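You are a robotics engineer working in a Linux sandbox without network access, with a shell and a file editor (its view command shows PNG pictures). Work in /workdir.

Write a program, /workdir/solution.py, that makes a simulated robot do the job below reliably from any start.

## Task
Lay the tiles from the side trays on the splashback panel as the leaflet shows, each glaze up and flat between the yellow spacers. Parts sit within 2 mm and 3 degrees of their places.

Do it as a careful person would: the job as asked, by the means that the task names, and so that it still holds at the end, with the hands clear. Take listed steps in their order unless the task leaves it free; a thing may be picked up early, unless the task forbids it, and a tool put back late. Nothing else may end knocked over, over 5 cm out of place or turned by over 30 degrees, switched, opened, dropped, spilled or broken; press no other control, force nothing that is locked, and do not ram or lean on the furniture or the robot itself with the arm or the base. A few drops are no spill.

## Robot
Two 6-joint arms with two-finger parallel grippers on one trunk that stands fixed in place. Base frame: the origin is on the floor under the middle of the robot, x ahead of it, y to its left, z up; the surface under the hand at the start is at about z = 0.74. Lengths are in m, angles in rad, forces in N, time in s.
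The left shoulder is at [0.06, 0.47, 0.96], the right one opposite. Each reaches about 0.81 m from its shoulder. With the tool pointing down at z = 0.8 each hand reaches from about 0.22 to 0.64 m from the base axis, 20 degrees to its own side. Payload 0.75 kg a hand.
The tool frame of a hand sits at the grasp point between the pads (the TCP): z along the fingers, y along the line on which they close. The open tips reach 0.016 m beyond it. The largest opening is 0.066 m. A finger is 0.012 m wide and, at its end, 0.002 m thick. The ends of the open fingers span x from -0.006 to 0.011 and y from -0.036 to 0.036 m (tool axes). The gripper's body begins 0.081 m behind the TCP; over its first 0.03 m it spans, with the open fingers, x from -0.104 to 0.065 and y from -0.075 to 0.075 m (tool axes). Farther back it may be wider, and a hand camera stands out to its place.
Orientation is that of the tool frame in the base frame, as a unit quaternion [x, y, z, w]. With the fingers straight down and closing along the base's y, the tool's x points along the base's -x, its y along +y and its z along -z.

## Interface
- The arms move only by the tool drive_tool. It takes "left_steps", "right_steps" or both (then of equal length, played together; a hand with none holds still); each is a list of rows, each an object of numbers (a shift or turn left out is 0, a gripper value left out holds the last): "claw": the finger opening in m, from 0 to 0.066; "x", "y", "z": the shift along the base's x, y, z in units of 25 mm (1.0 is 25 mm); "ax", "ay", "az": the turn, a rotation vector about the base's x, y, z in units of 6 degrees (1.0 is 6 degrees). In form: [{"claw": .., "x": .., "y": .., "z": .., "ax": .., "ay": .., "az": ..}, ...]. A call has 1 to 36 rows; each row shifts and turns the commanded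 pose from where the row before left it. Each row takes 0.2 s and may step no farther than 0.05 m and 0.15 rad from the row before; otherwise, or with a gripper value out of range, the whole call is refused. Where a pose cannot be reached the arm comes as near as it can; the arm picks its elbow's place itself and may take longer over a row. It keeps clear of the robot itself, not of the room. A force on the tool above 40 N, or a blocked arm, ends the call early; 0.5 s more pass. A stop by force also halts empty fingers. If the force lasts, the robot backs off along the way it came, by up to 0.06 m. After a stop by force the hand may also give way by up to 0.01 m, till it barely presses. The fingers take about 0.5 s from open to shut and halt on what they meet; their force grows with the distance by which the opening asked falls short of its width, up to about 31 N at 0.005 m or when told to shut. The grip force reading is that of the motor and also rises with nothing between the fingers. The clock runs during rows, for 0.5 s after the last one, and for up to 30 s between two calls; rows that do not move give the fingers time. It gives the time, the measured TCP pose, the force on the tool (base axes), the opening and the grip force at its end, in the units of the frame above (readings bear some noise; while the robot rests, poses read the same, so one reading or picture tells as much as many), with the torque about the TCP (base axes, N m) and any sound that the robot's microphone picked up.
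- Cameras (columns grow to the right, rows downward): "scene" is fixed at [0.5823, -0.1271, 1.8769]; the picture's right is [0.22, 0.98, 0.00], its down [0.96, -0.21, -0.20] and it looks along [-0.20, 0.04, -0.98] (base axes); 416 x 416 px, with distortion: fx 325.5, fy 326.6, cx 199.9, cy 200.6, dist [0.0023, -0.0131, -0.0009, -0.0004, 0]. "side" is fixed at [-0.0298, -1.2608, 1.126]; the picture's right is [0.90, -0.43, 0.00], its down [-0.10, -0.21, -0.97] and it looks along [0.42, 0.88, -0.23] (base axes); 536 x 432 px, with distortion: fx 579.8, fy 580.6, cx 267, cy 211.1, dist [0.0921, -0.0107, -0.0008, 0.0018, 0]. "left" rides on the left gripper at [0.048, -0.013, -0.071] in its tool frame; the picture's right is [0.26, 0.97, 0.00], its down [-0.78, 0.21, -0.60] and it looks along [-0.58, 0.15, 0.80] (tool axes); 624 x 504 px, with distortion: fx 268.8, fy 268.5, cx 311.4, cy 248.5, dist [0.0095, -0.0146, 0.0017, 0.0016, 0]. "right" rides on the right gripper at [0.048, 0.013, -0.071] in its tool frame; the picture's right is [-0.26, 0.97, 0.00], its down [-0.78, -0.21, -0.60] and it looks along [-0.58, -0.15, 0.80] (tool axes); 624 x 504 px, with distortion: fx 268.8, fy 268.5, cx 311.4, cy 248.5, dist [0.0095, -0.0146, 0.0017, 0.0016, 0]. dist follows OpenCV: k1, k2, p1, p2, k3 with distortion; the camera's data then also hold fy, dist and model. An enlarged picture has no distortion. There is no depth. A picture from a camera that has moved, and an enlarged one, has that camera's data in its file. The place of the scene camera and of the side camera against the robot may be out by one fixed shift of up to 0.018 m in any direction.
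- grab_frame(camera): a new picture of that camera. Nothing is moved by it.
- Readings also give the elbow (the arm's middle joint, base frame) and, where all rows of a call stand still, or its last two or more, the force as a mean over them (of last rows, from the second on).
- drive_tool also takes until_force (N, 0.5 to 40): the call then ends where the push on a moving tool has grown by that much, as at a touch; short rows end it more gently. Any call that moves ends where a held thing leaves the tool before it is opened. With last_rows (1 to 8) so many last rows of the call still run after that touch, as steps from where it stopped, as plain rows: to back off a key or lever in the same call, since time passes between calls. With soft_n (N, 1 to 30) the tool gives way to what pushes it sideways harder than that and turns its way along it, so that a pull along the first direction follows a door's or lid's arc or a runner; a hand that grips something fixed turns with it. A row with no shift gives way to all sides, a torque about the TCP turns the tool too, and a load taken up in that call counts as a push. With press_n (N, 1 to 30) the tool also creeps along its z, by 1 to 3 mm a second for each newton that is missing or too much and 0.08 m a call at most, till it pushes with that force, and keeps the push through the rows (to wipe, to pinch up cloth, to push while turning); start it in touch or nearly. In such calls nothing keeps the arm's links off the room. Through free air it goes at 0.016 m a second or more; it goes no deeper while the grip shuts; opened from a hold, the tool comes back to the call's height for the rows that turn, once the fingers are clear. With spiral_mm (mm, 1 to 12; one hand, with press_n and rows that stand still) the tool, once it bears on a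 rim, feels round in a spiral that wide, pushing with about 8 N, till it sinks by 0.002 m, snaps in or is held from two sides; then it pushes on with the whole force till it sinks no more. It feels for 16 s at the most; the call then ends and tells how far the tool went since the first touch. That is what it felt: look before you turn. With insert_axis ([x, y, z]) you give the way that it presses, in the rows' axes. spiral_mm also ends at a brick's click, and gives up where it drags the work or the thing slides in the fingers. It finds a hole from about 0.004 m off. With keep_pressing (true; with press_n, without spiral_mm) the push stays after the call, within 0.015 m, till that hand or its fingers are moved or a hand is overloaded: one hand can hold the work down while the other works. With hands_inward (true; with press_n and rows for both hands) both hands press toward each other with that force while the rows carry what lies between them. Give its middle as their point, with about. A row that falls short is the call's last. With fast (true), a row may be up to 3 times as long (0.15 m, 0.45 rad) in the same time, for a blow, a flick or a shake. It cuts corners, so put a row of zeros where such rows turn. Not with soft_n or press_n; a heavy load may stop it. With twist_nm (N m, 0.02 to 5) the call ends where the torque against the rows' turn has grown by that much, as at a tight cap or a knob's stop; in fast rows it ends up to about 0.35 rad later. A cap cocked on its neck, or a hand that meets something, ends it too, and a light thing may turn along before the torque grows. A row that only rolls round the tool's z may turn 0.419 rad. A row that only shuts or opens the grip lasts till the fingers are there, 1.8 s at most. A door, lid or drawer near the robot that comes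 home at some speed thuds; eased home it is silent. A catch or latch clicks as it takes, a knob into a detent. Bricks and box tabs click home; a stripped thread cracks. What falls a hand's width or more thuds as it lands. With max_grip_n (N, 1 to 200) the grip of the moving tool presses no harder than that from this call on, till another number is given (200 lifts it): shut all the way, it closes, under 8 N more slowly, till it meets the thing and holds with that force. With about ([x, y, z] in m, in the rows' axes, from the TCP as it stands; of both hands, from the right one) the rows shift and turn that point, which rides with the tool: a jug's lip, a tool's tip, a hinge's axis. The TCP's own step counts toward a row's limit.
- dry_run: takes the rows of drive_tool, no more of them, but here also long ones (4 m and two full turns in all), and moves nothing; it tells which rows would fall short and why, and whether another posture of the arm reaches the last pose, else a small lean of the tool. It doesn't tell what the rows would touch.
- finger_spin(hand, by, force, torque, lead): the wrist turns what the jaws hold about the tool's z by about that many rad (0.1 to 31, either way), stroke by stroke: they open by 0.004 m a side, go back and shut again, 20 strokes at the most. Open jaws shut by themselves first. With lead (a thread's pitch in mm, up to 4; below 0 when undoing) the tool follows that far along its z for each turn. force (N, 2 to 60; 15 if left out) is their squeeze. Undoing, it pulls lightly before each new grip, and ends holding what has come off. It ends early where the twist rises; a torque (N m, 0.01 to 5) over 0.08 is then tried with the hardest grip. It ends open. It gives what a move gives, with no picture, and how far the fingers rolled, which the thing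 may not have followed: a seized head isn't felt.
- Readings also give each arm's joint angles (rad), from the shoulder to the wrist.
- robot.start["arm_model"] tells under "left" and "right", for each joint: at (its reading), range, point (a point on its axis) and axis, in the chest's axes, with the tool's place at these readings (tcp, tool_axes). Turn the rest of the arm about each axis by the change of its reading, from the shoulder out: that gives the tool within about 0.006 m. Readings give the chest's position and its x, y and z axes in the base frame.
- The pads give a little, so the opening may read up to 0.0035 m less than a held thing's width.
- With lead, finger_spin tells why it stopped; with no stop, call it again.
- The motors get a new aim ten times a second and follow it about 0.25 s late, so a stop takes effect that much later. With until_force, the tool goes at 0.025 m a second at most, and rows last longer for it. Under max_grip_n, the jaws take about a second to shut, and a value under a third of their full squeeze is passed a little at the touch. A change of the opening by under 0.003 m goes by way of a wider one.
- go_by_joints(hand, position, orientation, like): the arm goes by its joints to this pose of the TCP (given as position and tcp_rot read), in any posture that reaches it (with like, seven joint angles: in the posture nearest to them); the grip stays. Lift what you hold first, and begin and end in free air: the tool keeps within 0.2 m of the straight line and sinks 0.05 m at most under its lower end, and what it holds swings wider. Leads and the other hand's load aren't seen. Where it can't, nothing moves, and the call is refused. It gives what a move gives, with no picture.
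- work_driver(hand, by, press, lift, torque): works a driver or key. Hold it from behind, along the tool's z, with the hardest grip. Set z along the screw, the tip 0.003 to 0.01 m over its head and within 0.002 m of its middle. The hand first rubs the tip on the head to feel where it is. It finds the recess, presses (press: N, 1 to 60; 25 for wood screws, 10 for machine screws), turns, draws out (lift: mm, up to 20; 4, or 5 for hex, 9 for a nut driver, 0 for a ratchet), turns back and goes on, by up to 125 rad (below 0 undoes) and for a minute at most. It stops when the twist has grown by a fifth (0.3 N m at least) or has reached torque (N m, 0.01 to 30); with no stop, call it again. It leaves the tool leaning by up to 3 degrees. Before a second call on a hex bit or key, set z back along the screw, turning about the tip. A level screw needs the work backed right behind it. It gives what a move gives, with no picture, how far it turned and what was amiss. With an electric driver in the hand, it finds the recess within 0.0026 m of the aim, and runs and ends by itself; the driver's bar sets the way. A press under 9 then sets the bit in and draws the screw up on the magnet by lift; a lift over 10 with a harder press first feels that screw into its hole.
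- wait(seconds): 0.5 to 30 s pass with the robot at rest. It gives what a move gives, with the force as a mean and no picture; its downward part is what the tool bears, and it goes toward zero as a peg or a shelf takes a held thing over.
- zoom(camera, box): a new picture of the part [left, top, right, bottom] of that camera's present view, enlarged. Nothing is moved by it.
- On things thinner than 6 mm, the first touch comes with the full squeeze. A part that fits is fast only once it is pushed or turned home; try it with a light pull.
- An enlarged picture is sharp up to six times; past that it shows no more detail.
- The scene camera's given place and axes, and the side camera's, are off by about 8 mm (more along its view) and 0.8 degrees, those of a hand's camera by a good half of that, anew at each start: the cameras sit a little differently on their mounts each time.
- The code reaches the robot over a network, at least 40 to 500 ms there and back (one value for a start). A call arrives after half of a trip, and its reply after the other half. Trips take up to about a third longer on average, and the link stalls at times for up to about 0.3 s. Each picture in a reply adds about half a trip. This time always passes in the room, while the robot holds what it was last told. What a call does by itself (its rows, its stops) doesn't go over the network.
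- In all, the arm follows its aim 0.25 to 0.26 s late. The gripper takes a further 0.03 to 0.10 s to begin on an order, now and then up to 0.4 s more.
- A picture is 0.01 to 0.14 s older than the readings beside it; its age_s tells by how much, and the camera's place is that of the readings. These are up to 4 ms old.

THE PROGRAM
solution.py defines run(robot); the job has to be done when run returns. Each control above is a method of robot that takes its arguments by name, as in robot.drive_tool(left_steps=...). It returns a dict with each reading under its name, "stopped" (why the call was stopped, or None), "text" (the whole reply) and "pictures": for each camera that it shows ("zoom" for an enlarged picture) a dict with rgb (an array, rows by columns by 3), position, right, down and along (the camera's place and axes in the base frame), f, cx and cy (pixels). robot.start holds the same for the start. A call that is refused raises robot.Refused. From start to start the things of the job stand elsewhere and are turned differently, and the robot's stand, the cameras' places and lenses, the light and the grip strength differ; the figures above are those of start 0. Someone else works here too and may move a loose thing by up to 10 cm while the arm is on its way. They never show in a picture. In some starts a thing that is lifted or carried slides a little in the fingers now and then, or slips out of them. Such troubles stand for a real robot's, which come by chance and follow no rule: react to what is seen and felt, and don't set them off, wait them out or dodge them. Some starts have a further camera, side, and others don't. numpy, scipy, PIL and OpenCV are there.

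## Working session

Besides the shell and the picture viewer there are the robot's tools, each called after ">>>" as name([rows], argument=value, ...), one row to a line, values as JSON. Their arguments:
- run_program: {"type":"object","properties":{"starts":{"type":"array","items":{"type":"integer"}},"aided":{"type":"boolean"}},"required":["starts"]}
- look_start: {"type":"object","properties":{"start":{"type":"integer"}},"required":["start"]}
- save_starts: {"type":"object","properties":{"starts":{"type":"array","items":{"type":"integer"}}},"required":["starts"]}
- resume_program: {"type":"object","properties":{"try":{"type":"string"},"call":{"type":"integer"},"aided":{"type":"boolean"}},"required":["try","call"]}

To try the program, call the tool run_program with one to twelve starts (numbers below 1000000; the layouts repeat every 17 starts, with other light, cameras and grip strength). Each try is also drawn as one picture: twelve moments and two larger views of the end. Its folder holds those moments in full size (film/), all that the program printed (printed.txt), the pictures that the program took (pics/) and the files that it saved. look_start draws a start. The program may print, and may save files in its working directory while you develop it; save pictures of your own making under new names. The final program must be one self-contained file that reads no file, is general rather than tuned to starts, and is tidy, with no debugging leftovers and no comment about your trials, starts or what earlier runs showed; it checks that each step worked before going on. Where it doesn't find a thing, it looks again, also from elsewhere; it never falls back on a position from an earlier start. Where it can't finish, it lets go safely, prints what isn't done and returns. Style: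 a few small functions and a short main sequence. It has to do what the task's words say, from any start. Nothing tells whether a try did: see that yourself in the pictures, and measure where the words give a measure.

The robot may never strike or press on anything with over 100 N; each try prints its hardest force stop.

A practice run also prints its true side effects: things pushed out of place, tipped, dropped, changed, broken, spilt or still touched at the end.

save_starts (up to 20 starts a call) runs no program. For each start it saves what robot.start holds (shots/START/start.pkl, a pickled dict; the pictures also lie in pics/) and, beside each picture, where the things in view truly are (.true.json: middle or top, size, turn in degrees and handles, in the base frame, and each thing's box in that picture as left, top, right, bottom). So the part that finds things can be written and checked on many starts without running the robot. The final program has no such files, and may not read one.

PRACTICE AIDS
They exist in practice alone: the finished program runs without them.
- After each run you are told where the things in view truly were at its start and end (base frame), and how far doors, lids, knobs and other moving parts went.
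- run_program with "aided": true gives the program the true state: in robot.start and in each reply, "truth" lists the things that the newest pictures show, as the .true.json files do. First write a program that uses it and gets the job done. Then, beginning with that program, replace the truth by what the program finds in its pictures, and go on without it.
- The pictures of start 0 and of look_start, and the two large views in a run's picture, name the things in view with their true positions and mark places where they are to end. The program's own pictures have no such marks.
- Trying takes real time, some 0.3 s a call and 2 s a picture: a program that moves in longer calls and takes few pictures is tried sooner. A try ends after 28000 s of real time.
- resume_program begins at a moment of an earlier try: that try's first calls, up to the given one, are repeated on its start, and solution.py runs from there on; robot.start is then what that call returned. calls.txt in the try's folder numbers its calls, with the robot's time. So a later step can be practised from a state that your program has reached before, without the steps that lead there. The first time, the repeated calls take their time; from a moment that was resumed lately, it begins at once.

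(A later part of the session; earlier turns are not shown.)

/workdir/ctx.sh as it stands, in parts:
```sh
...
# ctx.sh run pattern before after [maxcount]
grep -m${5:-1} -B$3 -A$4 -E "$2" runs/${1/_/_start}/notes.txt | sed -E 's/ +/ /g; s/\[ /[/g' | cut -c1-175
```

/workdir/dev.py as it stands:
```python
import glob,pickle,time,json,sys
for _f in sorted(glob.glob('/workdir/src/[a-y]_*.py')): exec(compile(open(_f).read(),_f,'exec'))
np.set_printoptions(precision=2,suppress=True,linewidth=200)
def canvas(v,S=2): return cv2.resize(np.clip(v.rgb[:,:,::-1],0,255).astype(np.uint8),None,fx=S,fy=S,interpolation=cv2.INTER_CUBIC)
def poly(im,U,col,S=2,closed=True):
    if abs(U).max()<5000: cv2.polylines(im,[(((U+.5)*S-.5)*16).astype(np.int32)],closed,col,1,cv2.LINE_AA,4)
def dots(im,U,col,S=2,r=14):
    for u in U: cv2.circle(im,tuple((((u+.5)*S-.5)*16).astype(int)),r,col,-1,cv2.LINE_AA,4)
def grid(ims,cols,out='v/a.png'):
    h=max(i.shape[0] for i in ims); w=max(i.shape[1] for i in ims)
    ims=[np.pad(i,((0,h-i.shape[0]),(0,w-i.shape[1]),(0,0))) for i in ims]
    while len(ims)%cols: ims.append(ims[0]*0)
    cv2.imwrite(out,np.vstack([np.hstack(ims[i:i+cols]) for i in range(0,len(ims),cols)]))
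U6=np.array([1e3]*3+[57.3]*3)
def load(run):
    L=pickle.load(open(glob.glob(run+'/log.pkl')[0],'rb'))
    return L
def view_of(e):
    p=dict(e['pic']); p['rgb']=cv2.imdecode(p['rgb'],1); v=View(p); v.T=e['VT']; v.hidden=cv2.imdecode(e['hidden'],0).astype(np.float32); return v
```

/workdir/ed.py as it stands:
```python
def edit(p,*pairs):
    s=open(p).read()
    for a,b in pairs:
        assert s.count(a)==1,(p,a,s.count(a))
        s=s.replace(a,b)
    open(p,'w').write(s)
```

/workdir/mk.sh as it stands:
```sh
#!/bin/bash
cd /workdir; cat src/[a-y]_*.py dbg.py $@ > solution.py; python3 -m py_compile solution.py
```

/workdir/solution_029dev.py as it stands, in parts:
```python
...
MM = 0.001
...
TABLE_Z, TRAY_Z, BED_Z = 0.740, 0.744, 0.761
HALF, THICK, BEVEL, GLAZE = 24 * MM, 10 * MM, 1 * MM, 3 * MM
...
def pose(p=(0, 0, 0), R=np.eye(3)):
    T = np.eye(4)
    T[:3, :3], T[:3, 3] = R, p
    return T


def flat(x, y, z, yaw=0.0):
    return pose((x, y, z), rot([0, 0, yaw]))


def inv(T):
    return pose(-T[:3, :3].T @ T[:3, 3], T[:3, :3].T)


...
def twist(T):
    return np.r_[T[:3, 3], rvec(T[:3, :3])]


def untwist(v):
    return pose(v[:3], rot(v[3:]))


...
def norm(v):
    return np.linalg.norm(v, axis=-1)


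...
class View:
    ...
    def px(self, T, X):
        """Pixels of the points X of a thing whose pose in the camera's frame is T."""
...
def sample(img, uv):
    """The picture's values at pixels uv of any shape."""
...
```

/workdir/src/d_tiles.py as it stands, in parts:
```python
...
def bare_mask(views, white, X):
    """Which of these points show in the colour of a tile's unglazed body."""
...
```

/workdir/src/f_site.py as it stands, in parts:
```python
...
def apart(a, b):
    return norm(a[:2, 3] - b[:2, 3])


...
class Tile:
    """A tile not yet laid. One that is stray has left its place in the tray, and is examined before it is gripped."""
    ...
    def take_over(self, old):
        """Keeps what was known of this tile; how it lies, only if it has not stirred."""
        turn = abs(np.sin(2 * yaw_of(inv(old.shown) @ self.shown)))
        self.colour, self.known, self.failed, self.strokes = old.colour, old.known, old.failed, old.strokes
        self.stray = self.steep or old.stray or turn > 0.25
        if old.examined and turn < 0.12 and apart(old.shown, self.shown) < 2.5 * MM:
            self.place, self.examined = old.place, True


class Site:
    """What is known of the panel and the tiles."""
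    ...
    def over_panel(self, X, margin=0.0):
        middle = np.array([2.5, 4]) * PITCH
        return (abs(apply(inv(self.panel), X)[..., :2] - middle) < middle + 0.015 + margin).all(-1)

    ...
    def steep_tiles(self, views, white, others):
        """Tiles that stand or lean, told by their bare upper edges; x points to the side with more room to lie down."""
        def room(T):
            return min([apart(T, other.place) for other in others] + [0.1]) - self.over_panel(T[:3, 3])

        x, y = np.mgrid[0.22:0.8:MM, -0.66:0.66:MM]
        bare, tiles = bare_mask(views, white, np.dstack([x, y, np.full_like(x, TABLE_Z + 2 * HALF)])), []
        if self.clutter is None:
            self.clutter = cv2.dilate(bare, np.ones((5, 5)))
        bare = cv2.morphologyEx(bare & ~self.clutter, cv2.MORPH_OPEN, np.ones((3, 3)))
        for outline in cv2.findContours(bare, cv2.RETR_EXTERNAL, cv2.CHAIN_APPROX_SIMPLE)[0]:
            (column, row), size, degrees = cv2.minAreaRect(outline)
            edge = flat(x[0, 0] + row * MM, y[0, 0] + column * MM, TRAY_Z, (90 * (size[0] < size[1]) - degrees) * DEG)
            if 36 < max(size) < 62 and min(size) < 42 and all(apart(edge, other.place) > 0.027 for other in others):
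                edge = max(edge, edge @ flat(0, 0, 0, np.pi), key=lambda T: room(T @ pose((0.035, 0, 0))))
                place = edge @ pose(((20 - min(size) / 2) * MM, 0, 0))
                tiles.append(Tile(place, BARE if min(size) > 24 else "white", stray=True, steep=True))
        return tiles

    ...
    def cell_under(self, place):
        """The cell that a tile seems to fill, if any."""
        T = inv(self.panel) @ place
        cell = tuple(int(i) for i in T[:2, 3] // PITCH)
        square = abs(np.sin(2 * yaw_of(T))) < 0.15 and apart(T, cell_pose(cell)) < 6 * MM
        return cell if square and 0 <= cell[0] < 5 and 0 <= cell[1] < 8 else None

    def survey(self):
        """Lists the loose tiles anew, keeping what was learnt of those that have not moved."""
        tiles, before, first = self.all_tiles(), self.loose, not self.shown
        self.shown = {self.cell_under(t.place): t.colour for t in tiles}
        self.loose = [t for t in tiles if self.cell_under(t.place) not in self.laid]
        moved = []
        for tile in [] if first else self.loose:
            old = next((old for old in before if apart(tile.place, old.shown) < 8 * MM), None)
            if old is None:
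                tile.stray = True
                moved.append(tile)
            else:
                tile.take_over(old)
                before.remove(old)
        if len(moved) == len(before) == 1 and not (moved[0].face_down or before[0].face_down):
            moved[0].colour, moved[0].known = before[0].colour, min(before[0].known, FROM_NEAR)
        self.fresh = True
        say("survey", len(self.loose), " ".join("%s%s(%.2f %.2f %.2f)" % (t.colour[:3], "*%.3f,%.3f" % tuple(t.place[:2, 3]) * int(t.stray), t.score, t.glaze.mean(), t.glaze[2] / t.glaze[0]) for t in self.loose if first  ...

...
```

>>> run_program(starts=[80,74,77,83,57,89])

```text
start 80: the program ran to its end; ended at 579 s after 305 calls; force stops 0; side effects: none; picture: runs/032_start80/film.png
truly, at the start (base frame, m): small black tile middle [0.57, 0.319, 0.749], turned -80.0 degrees; small black tile middle [0.498, 0.308, 0.749], turned -81.0 degrees; small black tile middle [0.427, 0.297, 0.749], turned -82.0 degrees; small blue tile middle [0.558, 0.389, 0.749], turned -84.0 degrees; small blue tile middle [0.487, 0.379, 0.749], turned -82.0 degrees; small blue tile middle [0.418, 0.368, 0.749], turned -81.0 degrees; small white tile middle [0.593, -0.481, 0.749], turned 176.0 degrees; small white tile middle [0.504, -0.477, 0.749], turned -81.0 degrees; small white tile middle [0.434, -0.489, 0.749], turned -83.0 degrees; small white tile middle [0.363, -0.5, 0.749], turned -84.0 degrees; small white tile middle [0.563, -0.394, 0.749], turned -78.0 degrees; small white tile middle [0.491, -0.406, 0.749], turned -82.0 degrees; small white tile middle [0.422, -0.418, 0.749], turned -79.0 degrees; small white tile middle [0.351, -0.429, 0.749], turned -83.0 degrees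; small white tile middle [0.551, -0.325, 0.749], turned -80.0 degrees; small white tile middle [0.48, -0.337, 0.749], turned -80.0 degrees
truly, at the end (base frame, m): small black tile middle [0.362, 0.132, 0.745], turned -83.0 degrees; small black tile middle [0.495, 0.015, 0.766], turned -90.0 degrees; small black tile middle [0.427, 0.297, 0.749], turned -82.0 degrees; small blue tile middle [0.438, 0.222, 0.757], turned 3.0 degrees; small blue tile middle [0.495, 0.068, 0.766], turned -90.0 degrees; small blue tile middle [0.418, 0.368, 0.749], turned -81.0 degrees; small white tile middle [0.547, 0.067, 0.766], turned -180.0 degrees; small white tile middle [0.504, -0.477, 0.749], turned -81.0 degrees; small white tile middle [0.434, -0.489, 0.749], turned -83.0 degrees; small white tile middle [0.363, -0.5, 0.749], turned -84.0 degrees; small white tile middle [0.547, -0.036, 0.766], turned 0.0 degrees; small white tile middle [0.491, -0.407, 0.749], turned -82.0 degrees; small white tile middle [0.547, 0.015, 0.766], turned -90.0 degrees; small white tile middle [0.351, -0.43, 0.749], turned -83.0 degrees; small white tile middle [0.551, -0.326, 0.749], turned -80.0 degrees; small white tile middle [0.48, -0.337, 0.749], turned -80.0 degrees
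loose 12 stray [('bare', False)]
laid 5

start 74: the program ran to its end; ended at 636 s after 310 calls; force stops 0; side effects: none; picture: runs/032_start74/film.png
truly, at the start (base frame, m): small black tile middle [0.536, 0.349, 0.749], turned -103.0 degrees; small black tile middle [0.467, 0.352, 0.749], turned -19.0 degrees; small black tile middle [0.395, 0.384, 0.749], turned -104.0 degrees; small blue tile middle [0.552, 0.418, 0.749], turned -107.0 degrees; small blue tile middle [0.483, 0.436, 0.749], turned -105.0 degrees; small blue tile middle [0.414, 0.453, 0.749], turned -103.0 degrees; small white tile middle [0.668, -0.404, 0.749], turned -76.0 degrees; small white tile middle [0.598, -0.422, 0.749], turned -77.0 degrees; small white tile middle [0.53, -0.439, 0.749], turned -78.0 degrees; small white tile middle [0.459, -0.456, 0.749], turned -79.0 degrees; small white tile middle [0.65, -0.335, 0.749], turned -73.0 degrees; small white tile middle [0.58, -0.352, 0.749], turned -77.0 degrees; small white tile middle [0.512, -0.369, 0.749], turned -74.0 degrees; small white tile middle [0.442, -0.387, 0.749], turned -78.0 degrees; small white tile middle [0.633, -0.267, 0.749], turned -75.0 degrees; small white tile middle [0.563, -0.284, 0.749], turned -75.0 degrees
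truly, at the end (base frame, m): small black tile middle [0.536, 0.349, 0.749], turned -103.0 degrees; small black tile middle [0.496, 0.065, 0.766], turned 0.0 degrees; small black tile middle [0.395, 0.384, 0.749], turned -104.0 degrees; small blue tile middle [0.496, 0.118, 0.766], turned -90.0 degrees; small blue tile middle [0.483, 0.436, 0.749], turned -105.0 degrees; small blue tile middle [0.414, 0.453, 0.749], turned -103.0 degrees; small white tile middle [0.547, 0.066, 0.766], turned -90.0 degrees; small white tile middle [0.598, -0.422, 0.749], turned -77.0 degrees; small white tile middle [0.53, -0.439, 0.749], turned -78.0 degrees; small white tile middle [0.459, -0.456, 0.749], turned -79.0 degrees; small white tile middle [0.65, -0.335, 0.749], turned -73.0 degrees; small white tile middle [0.58, -0.352, 0.749], turned -78.0 degrees; small white tile middle [0.547, 0.014, 0.766], turned 0.0 degrees; small white tile middle [0.547, -0.038, 0.766], turned -90.0 degrees; small white tile middle [0.633, -0.267, 0.749], turned -75.0 degrees; small white tile middle [0.563, -0.284, 0.749], turned -75.0 degrees
loose 13 stray []
laid 5

start 77: the program ran to its end; ended at 772 s after 373 calls; force stops 0; side effects: none; picture: runs/032_start77/film.png
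truly, at the start (base frame, m): small black tile middle [0.507, 0.331, 0.749], turned 94.0 degrees; small black tile middle [0.431, 0.33, 0.749], turned -80.0 degrees; small black tile middle [0.359, 0.318, 0.749], turned -81.0 degrees; small blue tile middle [0.486, 0.424, 0.749], turned 133.0 degrees; small blue tile middle [0.419, 0.401, 0.749], turned -81.0 degrees; small blue tile middle [0.349, 0.389, 0.749], turned -80.0 degrees; small white tile middle [0.636, -0.53, 0.749], turned -104.0 degrees; small white tile middle [0.565, -0.512, 0.749], turned -105.0 degrees; small white tile middle [0.497, -0.496, 0.749], turned -106.0 degrees; small white tile middle [0.427, -0.477, 0.749], turned -107.0 degrees; small white tile middle [0.652, -0.46, 0.749], turned -101.0 degrees; small white tile middle [0.582, -0.443, 0.749], turned -105.0 degrees; small white tile middle [0.514, -0.425, 0.749], turned -102.0 degrees; small white tile middle [0.444, -0.408, 0.749], turned -106.0 degrees; small white tile middle [0.669, -0.392, 0.749], turned -103.0 degrees; small white tile middle [0.608, -0.363, 0.749], turned 82.0 degrees
truly, at the end (base frame, m): small black tile middle [0.507, 0.331, 0.749], turned 94.0 degrees; small black tile middle [0.431, 0.33, 0.749], turned -80.0 degrees; small black tile middle [0.495, 0.016, 0.766], turned 90.0 degrees; small blue tile middle [0.495, 0.068, 0.766], turned 90.0 degrees; small blue tile middle [0.419, 0.401, 0.749], turned -81.0 degrees; small blue tile middle [0.349, 0.389, 0.749], turned -80.0 degrees; small white tile middle [0.636, -0.531, 0.749], turned -105.0 degrees; small white tile middle [0.565, -0.513, 0.749], turned -105.0 degrees; small white tile middle [0.497, -0.496, 0.749], turned -106.0 degrees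; small white tile middle [0.427, -0.477, 0.749], turned -107.0 degrees; small white tile middle [0.547, 0.067, 0.766], turned -90.0 degrees; small white tile middle [0.582, -0.443, 0.749], turned -105.0 degrees; small white tile middle [0.514, -0.426, 0.749], turned -102.0 degrees; small white tile middle [0.445, -0.408, 0.749], turned -106.0 degrees; small white tile middle [0.547, 0.015, 0.766], turned -90.0 degrees; small white tile middle [0.547, -0.036, 0.766], turned -90.0 degrees
(2, 3) the fingers did not get down beside a tile
(2, 5) a tile was lost from sight
(2, 5) a tile slipped out of the fingers
loose 13 stray []
laid 5

start 83: the program ran to its end; ended at 503 s after 279 calls; force stops 0; side effects: none; picture: runs/032_start83/film.png
truly, at the start (base frame, m): small black tile middle [0.535, 0.385, 0.749], turned -65.0 degrees; small black tile middle [0.468, 0.356, 0.749], turned -66.0 degrees; small black tile middle [0.402, 0.326, 0.749], turned -67.0 degrees; small blue tile middle [0.505, 0.45, 0.749], turned -69.0 degrees; small blue tile middle [0.439, 0.421, 0.749], turned -67.0 degrees; small blue tile middle [0.375, 0.392, 0.749], turned -65.0 degrees; small white tile middle [0.721, -0.439, 0.749], turned -95.0 degrees; small white tile middle [0.648, -0.433, 0.749], turned -95.0 degrees; small white tile middle [0.578, -0.428, 0.749], turned -97.0 degrees; small white tile middle [0.506, -0.421, 0.749], turned -98.0 degrees; small white tile middle [0.725, -0.367, 0.749], turned -92.0 degrees; small white tile middle [0.653, -0.362, 0.749], turned -96.0 degrees; small white tile middle [0.583, -0.356, 0.749], turned -93.0 degrees; small white tile middle [0.512, -0.35, 0.749], turned -97.0 degrees; small white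 tile middle [0.731, -0.298, 0.749], turned -94.0 degrees; small white tile middle [0.659, -0.291, 0.749], turned -94.0 degrees
truly, at the end (base frame, m): small black tile middle [0.496, 0.065, 0.766], turned -90.0 degrees; small black tile middle [0.468, 0.356, 0.749], turned -66.0 degrees; small black tile middle [0.402, 0.326, 0.749], turned -67.0 degrees; small blue tile middle [0.505, 0.45, 0.749], turned -69.0 degrees; small blue tile middle [0.496, 0.118, 0.766], turned -90.0 degrees; small blue tile middle [0.375, 0.392, 0.749], turned -65.0 degrees; small white tile middle [0.547, -0.038, 0.766], turned -90.0 degrees; small white tile middle [0.648, -0.433, 0.749], turned -95.0 degrees; small white tile middle [0.578, -0.428, 0.749], turned -97.0 degrees; small white tile middle [0.506, -0.421, 0.749], turned -98.0 degrees; small white tile middle [0.733, -0.295, 0.768], turned 150.0 degrees; small white tile middle [0.547, 0.066, 0.766], turned -90.0 degrees; small white tile middle [0.583, -0.356, 0.749], turned -93.0 degrees; small white tile middle [0.512, -0.35, 0.749], turned -97.0 degrees; small white tile middle [0.368, -0.203, 0.745], turned -174.0 degrees; small white tile middle [0.548, 0.014, 0.766], turned -90.0 degrees
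(2, 4) a tile was lost from sight
loose 13 stray [('bare', False), ('white', True)]
laid 5

start 57: the program ran to its end; ended at 568 s after 276 calls; force stops 0; side effects: none; picture: runs/032_start57/film.png
truly, at the start (base frame, m): small black tile middle [0.536, 0.349, 0.749], turned -103.0 degrees; small black tile middle [0.467, 0.352, 0.749], turned -19.0 degrees; small black tile middle [0.395, 0.384, 0.749], turned -104.0 degrees; small blue tile middle [0.552, 0.418, 0.749], turned -107.0 degrees; small blue tile middle [0.482, 0.436, 0.749], turned -105.0 degrees; small blue tile middle [0.414, 0.453, 0.749], turned -103.0 degrees; small white tile middle [0.669, -0.404, 0.749], turned -76.0 degrees; small white tile middle [0.598, -0.421, 0.749], turned -77.0 degrees; small white tile middle [0.53, -0.439, 0.749], turned -78.0 degrees; small white tile middle [0.459, -0.456, 0.749], turned -79.0 degrees; small white tile middle [0.65, -0.334, 0.749], turned -73.0 degrees; small white tile middle [0.58, -0.352, 0.749], turned -77.0 degrees; small white tile middle [0.512, -0.369, 0.749], turned -74.0 degrees; small white tile middle [0.442, -0.387, 0.749], turned -78.0 degrees; small white tile middle [0.633, -0.267, 0.749], turned -75.0 degrees; small white tile middle [0.563, -0.284, 0.749], turned -75.0 degrees
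truly, at the end (base frame, m): small black tile middle [0.496, 0.066, 0.766], turned -90.0 degrees; small black tile middle [0.467, 0.352, 0.749], turned -19.0 degrees; small black tile middle [0.395, 0.384, 0.749], turned -104.0 degrees; small blue tile middle [0.495, 0.118, 0.766], turned 0.0 degrees; small blue tile middle [0.482, 0.436, 0.749], turned -105.0 degrees; small blue tile middle [0.414, 0.453, 0.749], turned -103.0 degrees; small white tile middle [0.547, -0.089, 0.766], turned -90.0 degrees; small white tile middle [0.598, -0.421, 0.749], turned -77.0 degrees; small white tile middle [0.53, -0.439, 0.749], turned -78.0 degrees; small white tile middle [0.459, -0.456, 0.749], turned -79.0 degrees; small white tile middle [0.65, -0.334, 0.749], turned -73.0 degrees; small white tile middle [0.58, -0.352, 0.749], turned -77.0 degrees; small white tile middle [0.357, -0.174, 0.745], turned 103.0 degrees; small white tile middle [0.547, -0.037, 0.766], turned 0.0 degrees; small white tile middle [0.547, 0.015, 0.766], turned -90.0 degrees; small white tile middle [0.563, -0.284, 0.749], turned -75.0 degrees
loose 13 stray [('bare', False)]
laid 5

start 89: the program ran to its end; ended at 555 s after 290 calls; force stops 0; side effects: none; picture: runs/032_start89/film.png
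truly, at the start (base frame, m): small black tile middle [0.572, 0.373, 0.749], turned -61.0 degrees; small black tile middle [0.508, 0.34, 0.749], turned -62.0 degrees; small black tile middle [0.444, 0.307, 0.749], turned -63.0 degrees; small blue tile middle [0.538, 0.436, 0.749], turned -65.0 degrees; small blue tile middle [0.474, 0.403, 0.749], turned -63.0 degrees; small blue tile middle [0.412, 0.37, 0.749], turned -62.0 degrees; small white tile middle [0.756, -0.466, 0.749], turned -90.0 degrees; small white tile middle [0.683, -0.467, 0.749], turned -90.0 degrees; small white tile middle [0.612, -0.469, 0.749], turned -91.0 degrees; small white tile middle [0.54, -0.469, 0.749], turned -92.0 degrees; small white tile middle [0.753, -0.394, 0.749], turned -86.0 degrees; small white tile middle [0.681, -0.396, 0.749], turned -90.0 degrees; small white tile middle [0.611, -0.397, 0.749], turned -87.0 degrees; small white tile middle [0.539, -0.398, 0.749], turned -91.0 degrees; small white tile middle [0.752, -0.325, 0.749], turned -88.0 degrees; small white tile middle [0.681, -0.325, 0.749], turned -88.0 degrees
truly, at the end (base frame, m): small black tile middle [0.572, 0.373, 0.749], turned -61.0 degrees; small black tile middle [0.508, 0.34, 0.749], turned -62.0 degrees; small black tile middle [0.495, 0.015, 0.766], turned 0.0 degrees; small blue tile middle [0.539, 0.436, 0.749], turned -65.0 degrees; small blue tile middle [0.475, 0.403, 0.749], turned -63.0 degrees; small blue tile middle [0.496, 0.068, 0.766], turned 0.0 degrees; small white tile middle [0.547, -0.036, 0.766], turned -90.0 degrees; small white tile middle [0.683, -0.467, 0.749], turned -90.0 degrees; small white tile middle [0.612, -0.469, 0.749], turned -91.0 degrees; small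 white tile middle [0.54, -0.469, 0.749], turned -92.0 degrees; small white tile middle [0.547, 0.015, 0.766], turned -90.0 degrees; small white tile middle [0.547, 0.068, 0.766], turned -90.0 degrees; small white tile middle [0.611, -0.397, 0.749], turned -87.0 degrees; small white tile middle [0.539, -0.398, 0.749], turned -91.0 degrees; small white tile middle [0.364, -0.196, 0.745], turned -133.0 degrees; small white tile middle [0.771, -0.306, 0.754], turned 148.0 degrees
(2, 5) a tile was lost from sight
loose 13 stray [('bare', False), ('white', False)]
laid 5
```

```bash
cd /workdir; for s in 80 74 77 83 57 89; do echo == $s; grep -E "STOOD|TIP|tipped|trouble|TROUBLE|examine|on panel" runs/032_start$s/notes.txt | sed -E 's/ +/ /g' | cut -c1-150; done; grep -E "survey|STEEP" runs/032_start80/notes.txt | tail -n +2| cut -c1-220
```

```text
== 80
STOOD white [ 348.5 -197.75 765. ]
STOOD black [353.4 100.44 765. ]
STOOD white [ 426.6 -431.46 769. ]
STOOD blue [419.37 217.91 765.04]
TIP right 10 [ 1.15 -1.12 1.12] [ 353.37 -229.34 771. ] [1.8, 1.2, 4.1]
 tipped [-1.09 -1.31 -1.03] [-6.1, -7.6, 3.1]
 examine 1.00 [ 0.07 6.14 -3.26 -0.38 0.24 -2.69]
 on panel [-63.95 62.74 -20.26 -0.38 0.24 -2.9 ]
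TIP right 10 [-0.47 0.74 0.68] [ 432.9 -459. 771. ] [-0.5, 0.0, 4.9]
 tipped [-2.11 -1.99 0.11] [-8.1, -2.8, 2.7]
 examine 1.00 [ 8.8 3.39 0.77 -0.01 -0.34 1.88]
 on panel [ 3.04 -173.68 -16.23 0.33 -0.23 115.68]
== 74
STOOD white [ 339.27 -196.2 765. ]
STOOD black [368.25 159.38 765. ]
STOOD white [ 523.04 -384.98 769. ]
STOOD blue [455.17 274.8 765.2 ]
TIP left 10 [-0.79 0.49 0.03] [483.54 211.48 777. ] [0.4, -1.1, 4.1]
 tipped [ 4.12 -1.21 5.65] [12.5, -6.0, -6.6]
 examine 1.00 [ -7.08 11.17 8.45 -30.71 -0.27 1.03]
 on panel [ 33.93 438.85 -8.55 -30.63 -2.69 9.87]
TIP left 10 [-0.08 0.84 -1.04] [395.92 174.06 771. ] [0.2, 0.4, 5.0]
 tipped [-2.8 1.35 -1.38] [-6.9, 9.1, 2.0]
 examine 1.00 [-6.1 -7.31 -3.12 -0.76 -0.19 -2.54]
 on panel [-67.14 287.9 -20.12 -0.78 -0.09 -17.24]
TIP right 10 [-0.3 0.57 -1.13] [ 532.98 -413.31 771. ] [1.1, 0.7, 3.5]
 tipped [-2.39 -1.77 -1.22] [-12.6, -4.5, 2.4]
TIP right 10 [ 0.82 -1.25 1.08] [ 355.84 -227.93 771. ] [2.4, 1.3, 5.2]
 tipped [-1.25 -3.77 -2.25] [-6.5, -8.3, 2.3]
 examine 1.00 [-2.29 4.26 -2.76 -0.39 -0.65 1.42]
 on panel [-71.44 4.43 -19.76 -0.44 -0.62 -7.28]
 examine 1.00 [-0.93 3.2 -1.6 -1.97 -0.69 -0.62]
 on panel [ 101.03 -177.95 -18.6 -2. -0.6 -6.32]
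== 77
STOOD white [ 350.28 -145.4 765. ]
STOOD black [348.07 123.23 765. ]
STOOD white [ 660.5 -387.9 769. ]
STOOD blue [423.88 239.58 765.15]
TIP left 10 [-0.13 0.8 0.1 ] [424.82 178.42 777. ] [2.4, -2.5, 4.0]
 tipped [ 1.81 -1.21 6.44] [11.6, -6.8, -5.8]
 examine 0.98 [ -3.48 5.92 7.76 -29.2 0.96 0.05]
 on panel [ 11.04 437.66 -9.24 -29.17 1.51 -2.05]
TIP left 10 [ 0.13 -0.11 -0.12] [363.8 145.37 771. ] [1.2, -1.5, 3.5]
 tipped [-2.1 4.53 -2.45] [-6.4, 10.3, 2.1]
 examine 1.00 [ 2.12 0.17 -3.55 0.1 0.81 -1.51]
 on panel [-76.64 304.52 -20.55 0.29 0.77 -28.36]
 examine 1.00 [ 5.17 3.04 -2.53 -0.29 0.48 -1.52]
 on panel [-65.47 75.54 -19.53 0.12 0.61 -85.38]
TIP right 10 [-1.02 0.01 -0.74] [ 645.23 -416.58 771. ] [3.2, 0.1, 4.4]
 tipped [-3.32 -1.22 -3.86] [-26.0, -4.1, 2.9]
 examine 1.00 [ 1.49 0.77 -0.2 0.18 1.42 1.25]
 on panel [ 250.68 -151.49 -17.2 0.37 1.39 -13.6 ]
TROUBLE the fingers did not get down beside a tile 426.2
TROUBLE a tile was lost from sight 555.1
 examine 1.00 [-0.29 -0.82 -3.07 0.2 0.67 -0.18]
 on panel [-57.46 127.57 -20.07 0.2 0.67 -0.03]
TROUBLE a tile slipped out of the fingers 644.4
 examine 1.00 [ 0.19 -1.34 -3.55 -0.42 0.25 -1.72]
 on panel [-53.25 214.77 -20.55 -0.38 0.32 -19.58]
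== 83
STOOD white [ 362.69 -184.29 765. ]
sab trouble a tile was lost from sight
STOOD white [ 730.99 -307.82 769. ]
STOOD blue [443.59 276.04 765.44]
TIP left 10 [ 0.2 0.33 -0.59] [467.06 212.33 777. ] [-1.4, 0.3, 5.1]
 tipped [ 2.48 -1.85 5.81] [11.7, -6.3, -5.5]
 examine 0.79 [ -1.88 3.55 12.07 -36.51 8.49 4.32]
 on panel [ 31.93 429.54 -3.68 -37.44 2.15 22.02]
TIP right 10 [ 0.25 -0.24 1.29] [ 366.33 -145.38 771. ] [0.9, 0.9, 5.0]
 tipped [1.44 0.73 6.05] [9.1, 8.1, -5.9]
TROUBLE a tile was lost from sight 357.8
 examine 1.00 [ 0.33 0.45 -0.23 0.37 -0.46 -0.29]
 on panel [ 288.64 -187.87 -17.23 0.35 -0.48 -6.51]
 examine 1.00 [-1.71 -0.62 -4.98 -0.48 0.78 0.25]
 on panel [-56.35 171.5 -21.98 -0.48 0.78 0.03]
== 57
STOOD white [ 340.21 -137.01 765. ]
sab trouble a tile was lost from sight
STOOD white [ 505.68 -359.5 769. ]
STOOD blue [431.01 299.62 765.46]
TIP left 10 [-0.38 -0.16 -0.01] [446.76 239.6 777. ] [0.8, -0.1, 5.2]
 tipped [ 3.29 -2.38 4.84] [11.6, -6.1, -6.7]
 examine 0.94 [ 3.02 6.88 8.02 -28.03 0.5 0.21]
 on panel [ 24.28 440.14 -8.98 -28.03 -0.66 4.87]
TIP right 10 [0.1 0.76 0.11] [339.23 -98.78 771. ] [0.0, 0.6, 4.6]
 tipped [1.53 2.33 5.97] [8.4, 8.4, -5.6]
TIP right 10 [ 0.68 -0.12 0.13] [ 501.5 -385. 771. ] [2.7, 0.5, 4.7]
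 tipped [-2.95 -1.2 -2.39] [-11.0, -4.0, 3.2]
 examine 1.00 [ 0.81 -0.02 -0.54 0.34 -0.44 0.83]
 on panel [ 93.47 -178.82 -17.54 -0.07 -0.62 -88.23]
== 89
STOOD white [ 355.05 -165.93 765. ]
STOOD black [356.85 135.32 765. ]
STOOD white [ 742.32 -323.86 769. ]
STOOD blue [418.41 236.28 765.34]
TIP left 10 [-0.12 0.24 -0.51] [374.68 161.96 771. ] [0.7, -0.3, 5.3]
 tipped [-1.13 3.68 -2.59] [-6.4, 8.8, 2.9]
 examine 1.00 [-0.92 2.4 -5.31 0.26 1.04 -2.27]
 on panel [-58.87 325.67 -22.31 0.45 0.98 -23.78]
TIP right 10 [-0.64 -0.23 0.64] [ 332.88 -142.34 771. ] [0.5, 1.1, 3.4]
 tipped [2.76 1.6 6.57] [10.3, 9.4, -6.5]
TROUBLE a tile was lost from sight 401.7
 examine 1.00 [-0.37 0.99 0.13 -0.62 -0.02 -4.99]
 on panel [ 321.43 -162.81 -16.87 -0.62 -0.02 -5.5 ]
 examine 0.75 [-1.14 -0.95 12.15 0.85 3.94 0.26]
 on panel [ 15.2 451.3 -4.85 -2.4 3.77 89.72]
STEEP 37 [ 428.32 -414.71   96.72]
STEEP 37 [ 355.87 -184.41   86.83]
survey 17 bar*0.365,0.112(0.68 0.88 0.77) whi*0.428,-0.415(-1.00 1.00 1.00) whi*0.356,-0.184(-1.00 1.00 1.00) unshown []
STEEP 38 [ 428.57 -414.21   95.53]
survey 17 whi*0.356,-0.173(0.74 1.04 0.92) bar*0.365,0.112(0.68 0.82 0.80) whi*0.429,-0.414(-1.00 1.00 1.00) unshown []
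survey 16 bar*0.365,0.112(0.68 0.82 0.81) whi*0.430,-0.410(0.52 0.97 1.02) unshown []
survey 12 bar*0.365,0.112(0.68 0.89 0.79) unshown []
```

```bash
cd /workdir && cat > t47.py <<'EOF'
from dev import *
def surveys(r):
    L=[e for e in load(r) if e['tag']=='survey']
    return [L[i:i+6] for i in range(0,len(L)-5,6)]
x, y = np.mgrid[0.22:0.8:MM, -0.66:0.66:MM]; X=np.dstack([x, y, np.full_like(x, TABLE_Z + 2 * HALF)])
ims=[]
for r in sorted(glob.glob('runs/032_*')):
    clutter=None
    for k,S in enumerate(surveys(r)[:2]):
        white=np.median([g for e in S for *_,g in e['found']],0); views=[view_of(e) for e in S]
        raw=bare_mask(views,white,X)
        if clutter is None: clutter=cv2.dilate(raw,np.ones((5,5))); continue
        bare=cv2.morphologyEx(raw&~clutter, cv2.MORPH_OPEN, np.ones((3, 3)))
        out=[]
        for o in cv2.findContours(bare, cv2.RETR_EXTERNAL, cv2.CHAIN_APPROX_SIMPLE)[0]:
            (c,rw),size,deg=cv2.minAreaRect(o); p=X[round(rw),round(c),:2]
            if max(size)>15: out.append('(%.2f %.2f %.0fx%.0f d%.0f)'%(*p,max(size),min(size),1e3*min(norm(pl[:2,3]-p) for e in S for _,pl,_ in e['found'])))
        print(r,*out)
        v=views[0]; im=np.clip(sample(v.rgb,v.px(inv(v.T),X))[:,:,::-1],0,255).astype(np.uint8)
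        im2=im.copy(); im2[clutter>0]=im2[clutter>0]//2+np.array([0,0,127],np.uint8); im2[bare>0]=(255,0,255)
        ims+=[cv2.resize(a[130:330,720:1000][::-1,::-1],None,fx=1.45,fy=1.45) for a in (im,im2)]
grid(ims,4)
EOF
python3 t47.py
```

```text
runs/032_start57 (0.50 -0.35 57x17 d74) (0.45 0.27 47x6 d26) (0.35 -0.13 50x8 d185)
runs/032_start74 (0.54 -0.38 49x11 d57) (0.48 0.24 45x8 d31) (0.39 0.14 60x18 d77) (0.36 -0.20 52x6 d142)
runs/032_start77 (0.65 -0.38 50x16 d67) (0.43 0.20 42x4 d30) (0.35 0.12 54x9 d89)
runs/032_start80 (0.44 0.17 45x6 d20) (0.43 -0.43 47x9 d65) (0.36 0.09 46x45 d17) (0.35 -0.20 44x8 d166)
runs/032_start83 (0.73 -0.30 55x15 d73) (0.46 0.24 45x6 d28) (0.37 -0.18 54x12 d184)
runs/032_start89 (0.74 -0.32 51x8 d72) (0.42 0.20 22x2 d29) (0.36 0.13 61x16 d70) (0.35 -0.17 49x7 d239)
```

View /workdir/v/a.png

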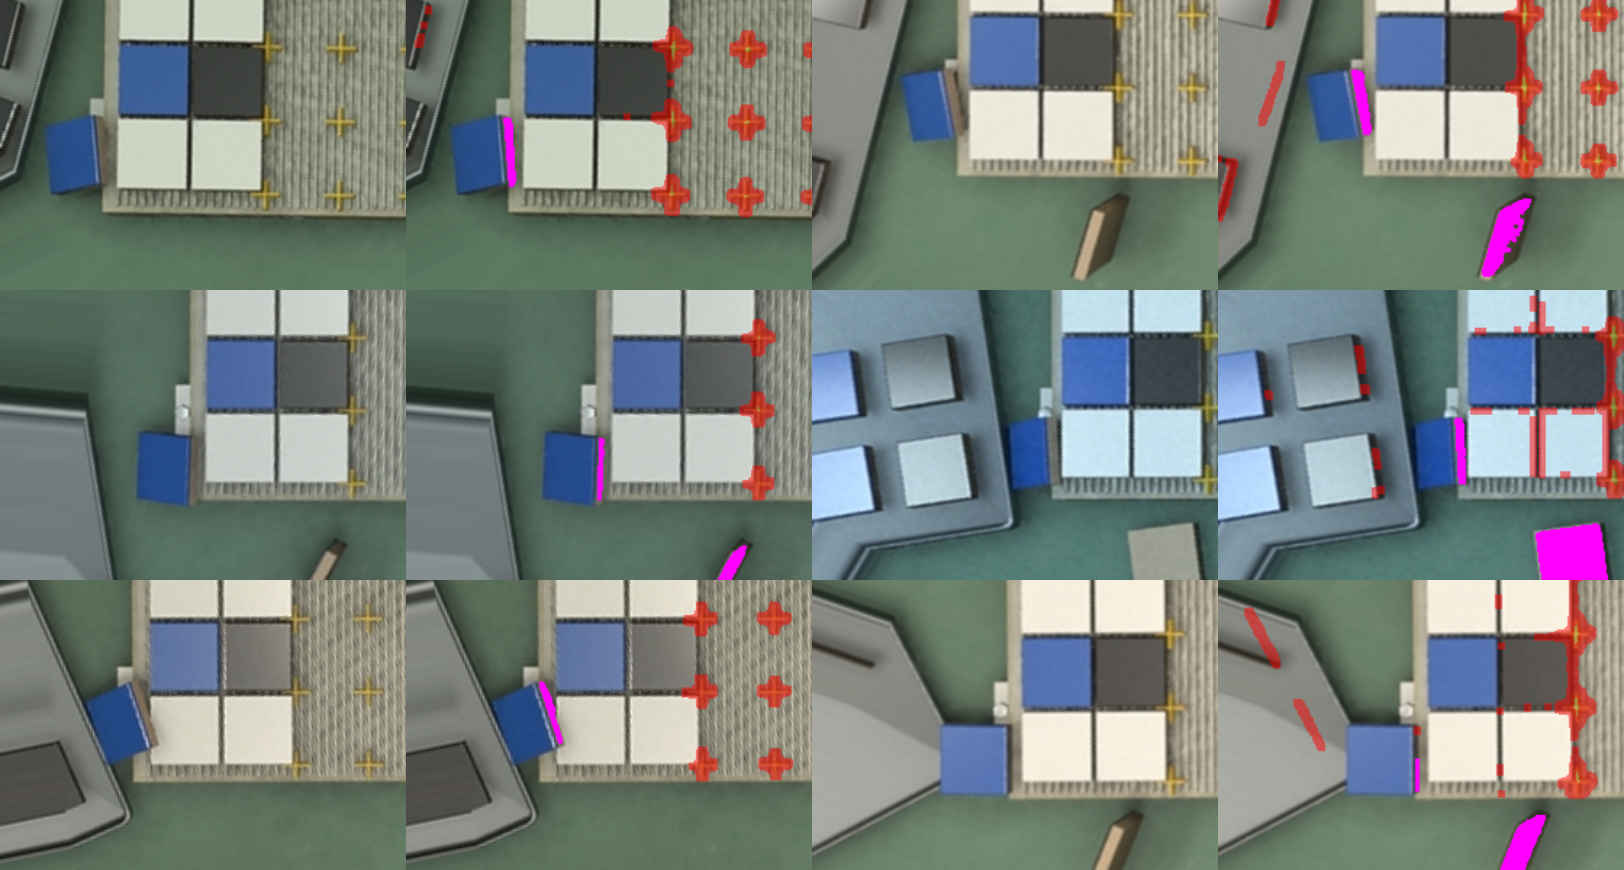

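```bash
cd /workdir && python3 - <<'EOF'
from ed import edit
edit('src/f_site.py',
('''        """Tiles that stand or lean, told by their bare upper edges; x points to the side with more room to lie down."""
        def room(T):
            return min([apart(T, other.place) for other in others] + [0.1]) - self.over_panel(T[:3, 3])
''','''        """Tiles that stand or lean, told by their bare upper edges; x points to the side with more room to lie down."""
        def room(T):
            return min([0.1] + [apart(T, t.place) for t in others if self.cell_under(t.place) is None])
'''),
('''            if 36 < max(size) < 62 and min(size) < 42 and all(apart(edge, other.place) > 0.027 for other in others):
                edge = max(edge, edge @ flat(0, 0, 0, np.pi), key=lambda T: room(T @ pose((0.035, 0, 0))))
                place = edge @ pose(((20 - min(size) / 2) * MM, 0, 0))
''','''            if 36 < max(size) < 64 and min(size) < 42 and room(edge) > 0.033:
                sides = edge @ flat(0.035, 0, 0), edge @ flat(-0.035, 0, 0, np.pi)
                side = max(sides, key=lambda T: room(T) - self.over_panel(T[:3, 3]))
                place = side @ pose((-(15 + min(size) / 2) * MM, 0, 0))
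'''))
EOF
cat > t48.py <<'EOF'
from dev import *
def say(*a): pass
def surveys(r):
    L=[e for e in load(r) if e['tag']=='survey']
    return [L[i:i+6] for i in range(0,len(L)-5,6)]
for r in sorted(glob.glob('runs/03[12]_*')):
    if not glob.glob(r+'/log.pkl'): continue
    site=Site(None); site.panel=untwist(np.array(open(r+'/notes.txt').readline().split('[')[1].strip(' ]\n').split(),float)/U6)
    for k,S in enumerate(surveys(r)):
        found=[f for e in S for f in e['found']]; white=np.median([g for *_,g in found],0); tiles=[]
        for score, place, glaze in sorted(found, key=lambda f: -f[0]):
            if all(apart(place, t.place) > 0.03 for t in tiles): tiles.append(Tile(place,'x'))
        st=site.steep_tiles([view_of(e) for e in S],white,tiles)
        if len(st)+len(tiles)!=40 or k==1: print(r,k,len(tiles),len(st),[(t.colour,*np.round(twist(t.place)[[0,1,5]]*[1e3,1e3,57.3]).tolist()) for t in st])
EOF
python3 t48.py; ./mk.sh; cp -r src src_032
```

```text
runs/031_start57 1 37 3 [('white', 501.0, -341.0, 90.0), ('white', 435.0, 282.0, 92.0), ('white', 350.0, -142.0, -82.0)]
runs/031_start74 1 36 4 [('white', 540.0, -369.0, 82.0), ('white', 469.0, 254.0, 99.0), ('white', 389.0, 154.0, 73.0), ('white', 362.0, -183.0, 82.0)]
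runs/031_start77 1 36 4 [('white', 657.0, -373.0, 76.0), ('white', 425.0, 224.0, 90.0), ('white', 356.0, 134.0, 62.0), ('white', 349.0, -160.0, -86.0)]
runs/031_start80 1 37 3 [('white', 437.0, 190.0, 96.0), ('white', 429.0, -415.0, 97.0), ('white', 353.0, -182.0, 87.0)]
runs/031_start83 1 37 3 [('white', 739.0, -285.0, 59.0), ('white', 456.0, 257.0, 112.0), ('white', 372.0, -191.0, -83.0)]
runs/032_start57 1 37 3 [('white', 501.0, -341.0, 91.0), ('white', 443.0, 284.0, 94.0), ('white', 349.0, -143.0, -77.0)]
runs/032_start74 1 36 4 [('white', 540.0, -369.0, 81.0), ('white', 477.0, 256.0, 99.0), ('white', 389.0, 152.0, 72.0), ('white', 362.0, -183.0, 83.0)]
runs/032_start77 1 37 3 [('white', 656.0, -373.0, 76.0), ('white', 427.0, 223.0, 88.0), ('white', 357.0, 133.0, 62.0)]
runs/032_start80 1 37 3 [('white', 438.0, 189.0, 93.0), ('white', 428.0, -415.0, 97.0), ('white', 356.0, -184.0, 87.0)]
runs/032_start83 1 37 3 [('white', 740.0, -284.0, 61.0), ('white', 453.0, 255.0, 108.0), ('white', 372.0, -190.0, -83.0)]
runs/032_start89 1 37 3 [('white', 755.0, -307.0, 51.0), ('white', 357.0, 121.0, -114.0), ('white', 360.0, -178.0, -52.0)]
```

```bash
cd /workdir && python3 - <<'EOF'
from ed import edit
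edit('src/f_site.py',
('''            old = next((old for old in before if apart(tile.place, old.shown) < 8 * MM), None)
''','''            old = next((t for t in before if apart(tile.place, t.shown) < 8 * MM and t.steep == tile.steep), None)
'''),
('''        self.stray = self.steep or old.stray or turn > 0.25
''','''        self.stray = old.stray or turn > 0.25
'''))
EOF
./mk.sh; cp src/* src_032/
```

```text
(no output)
```

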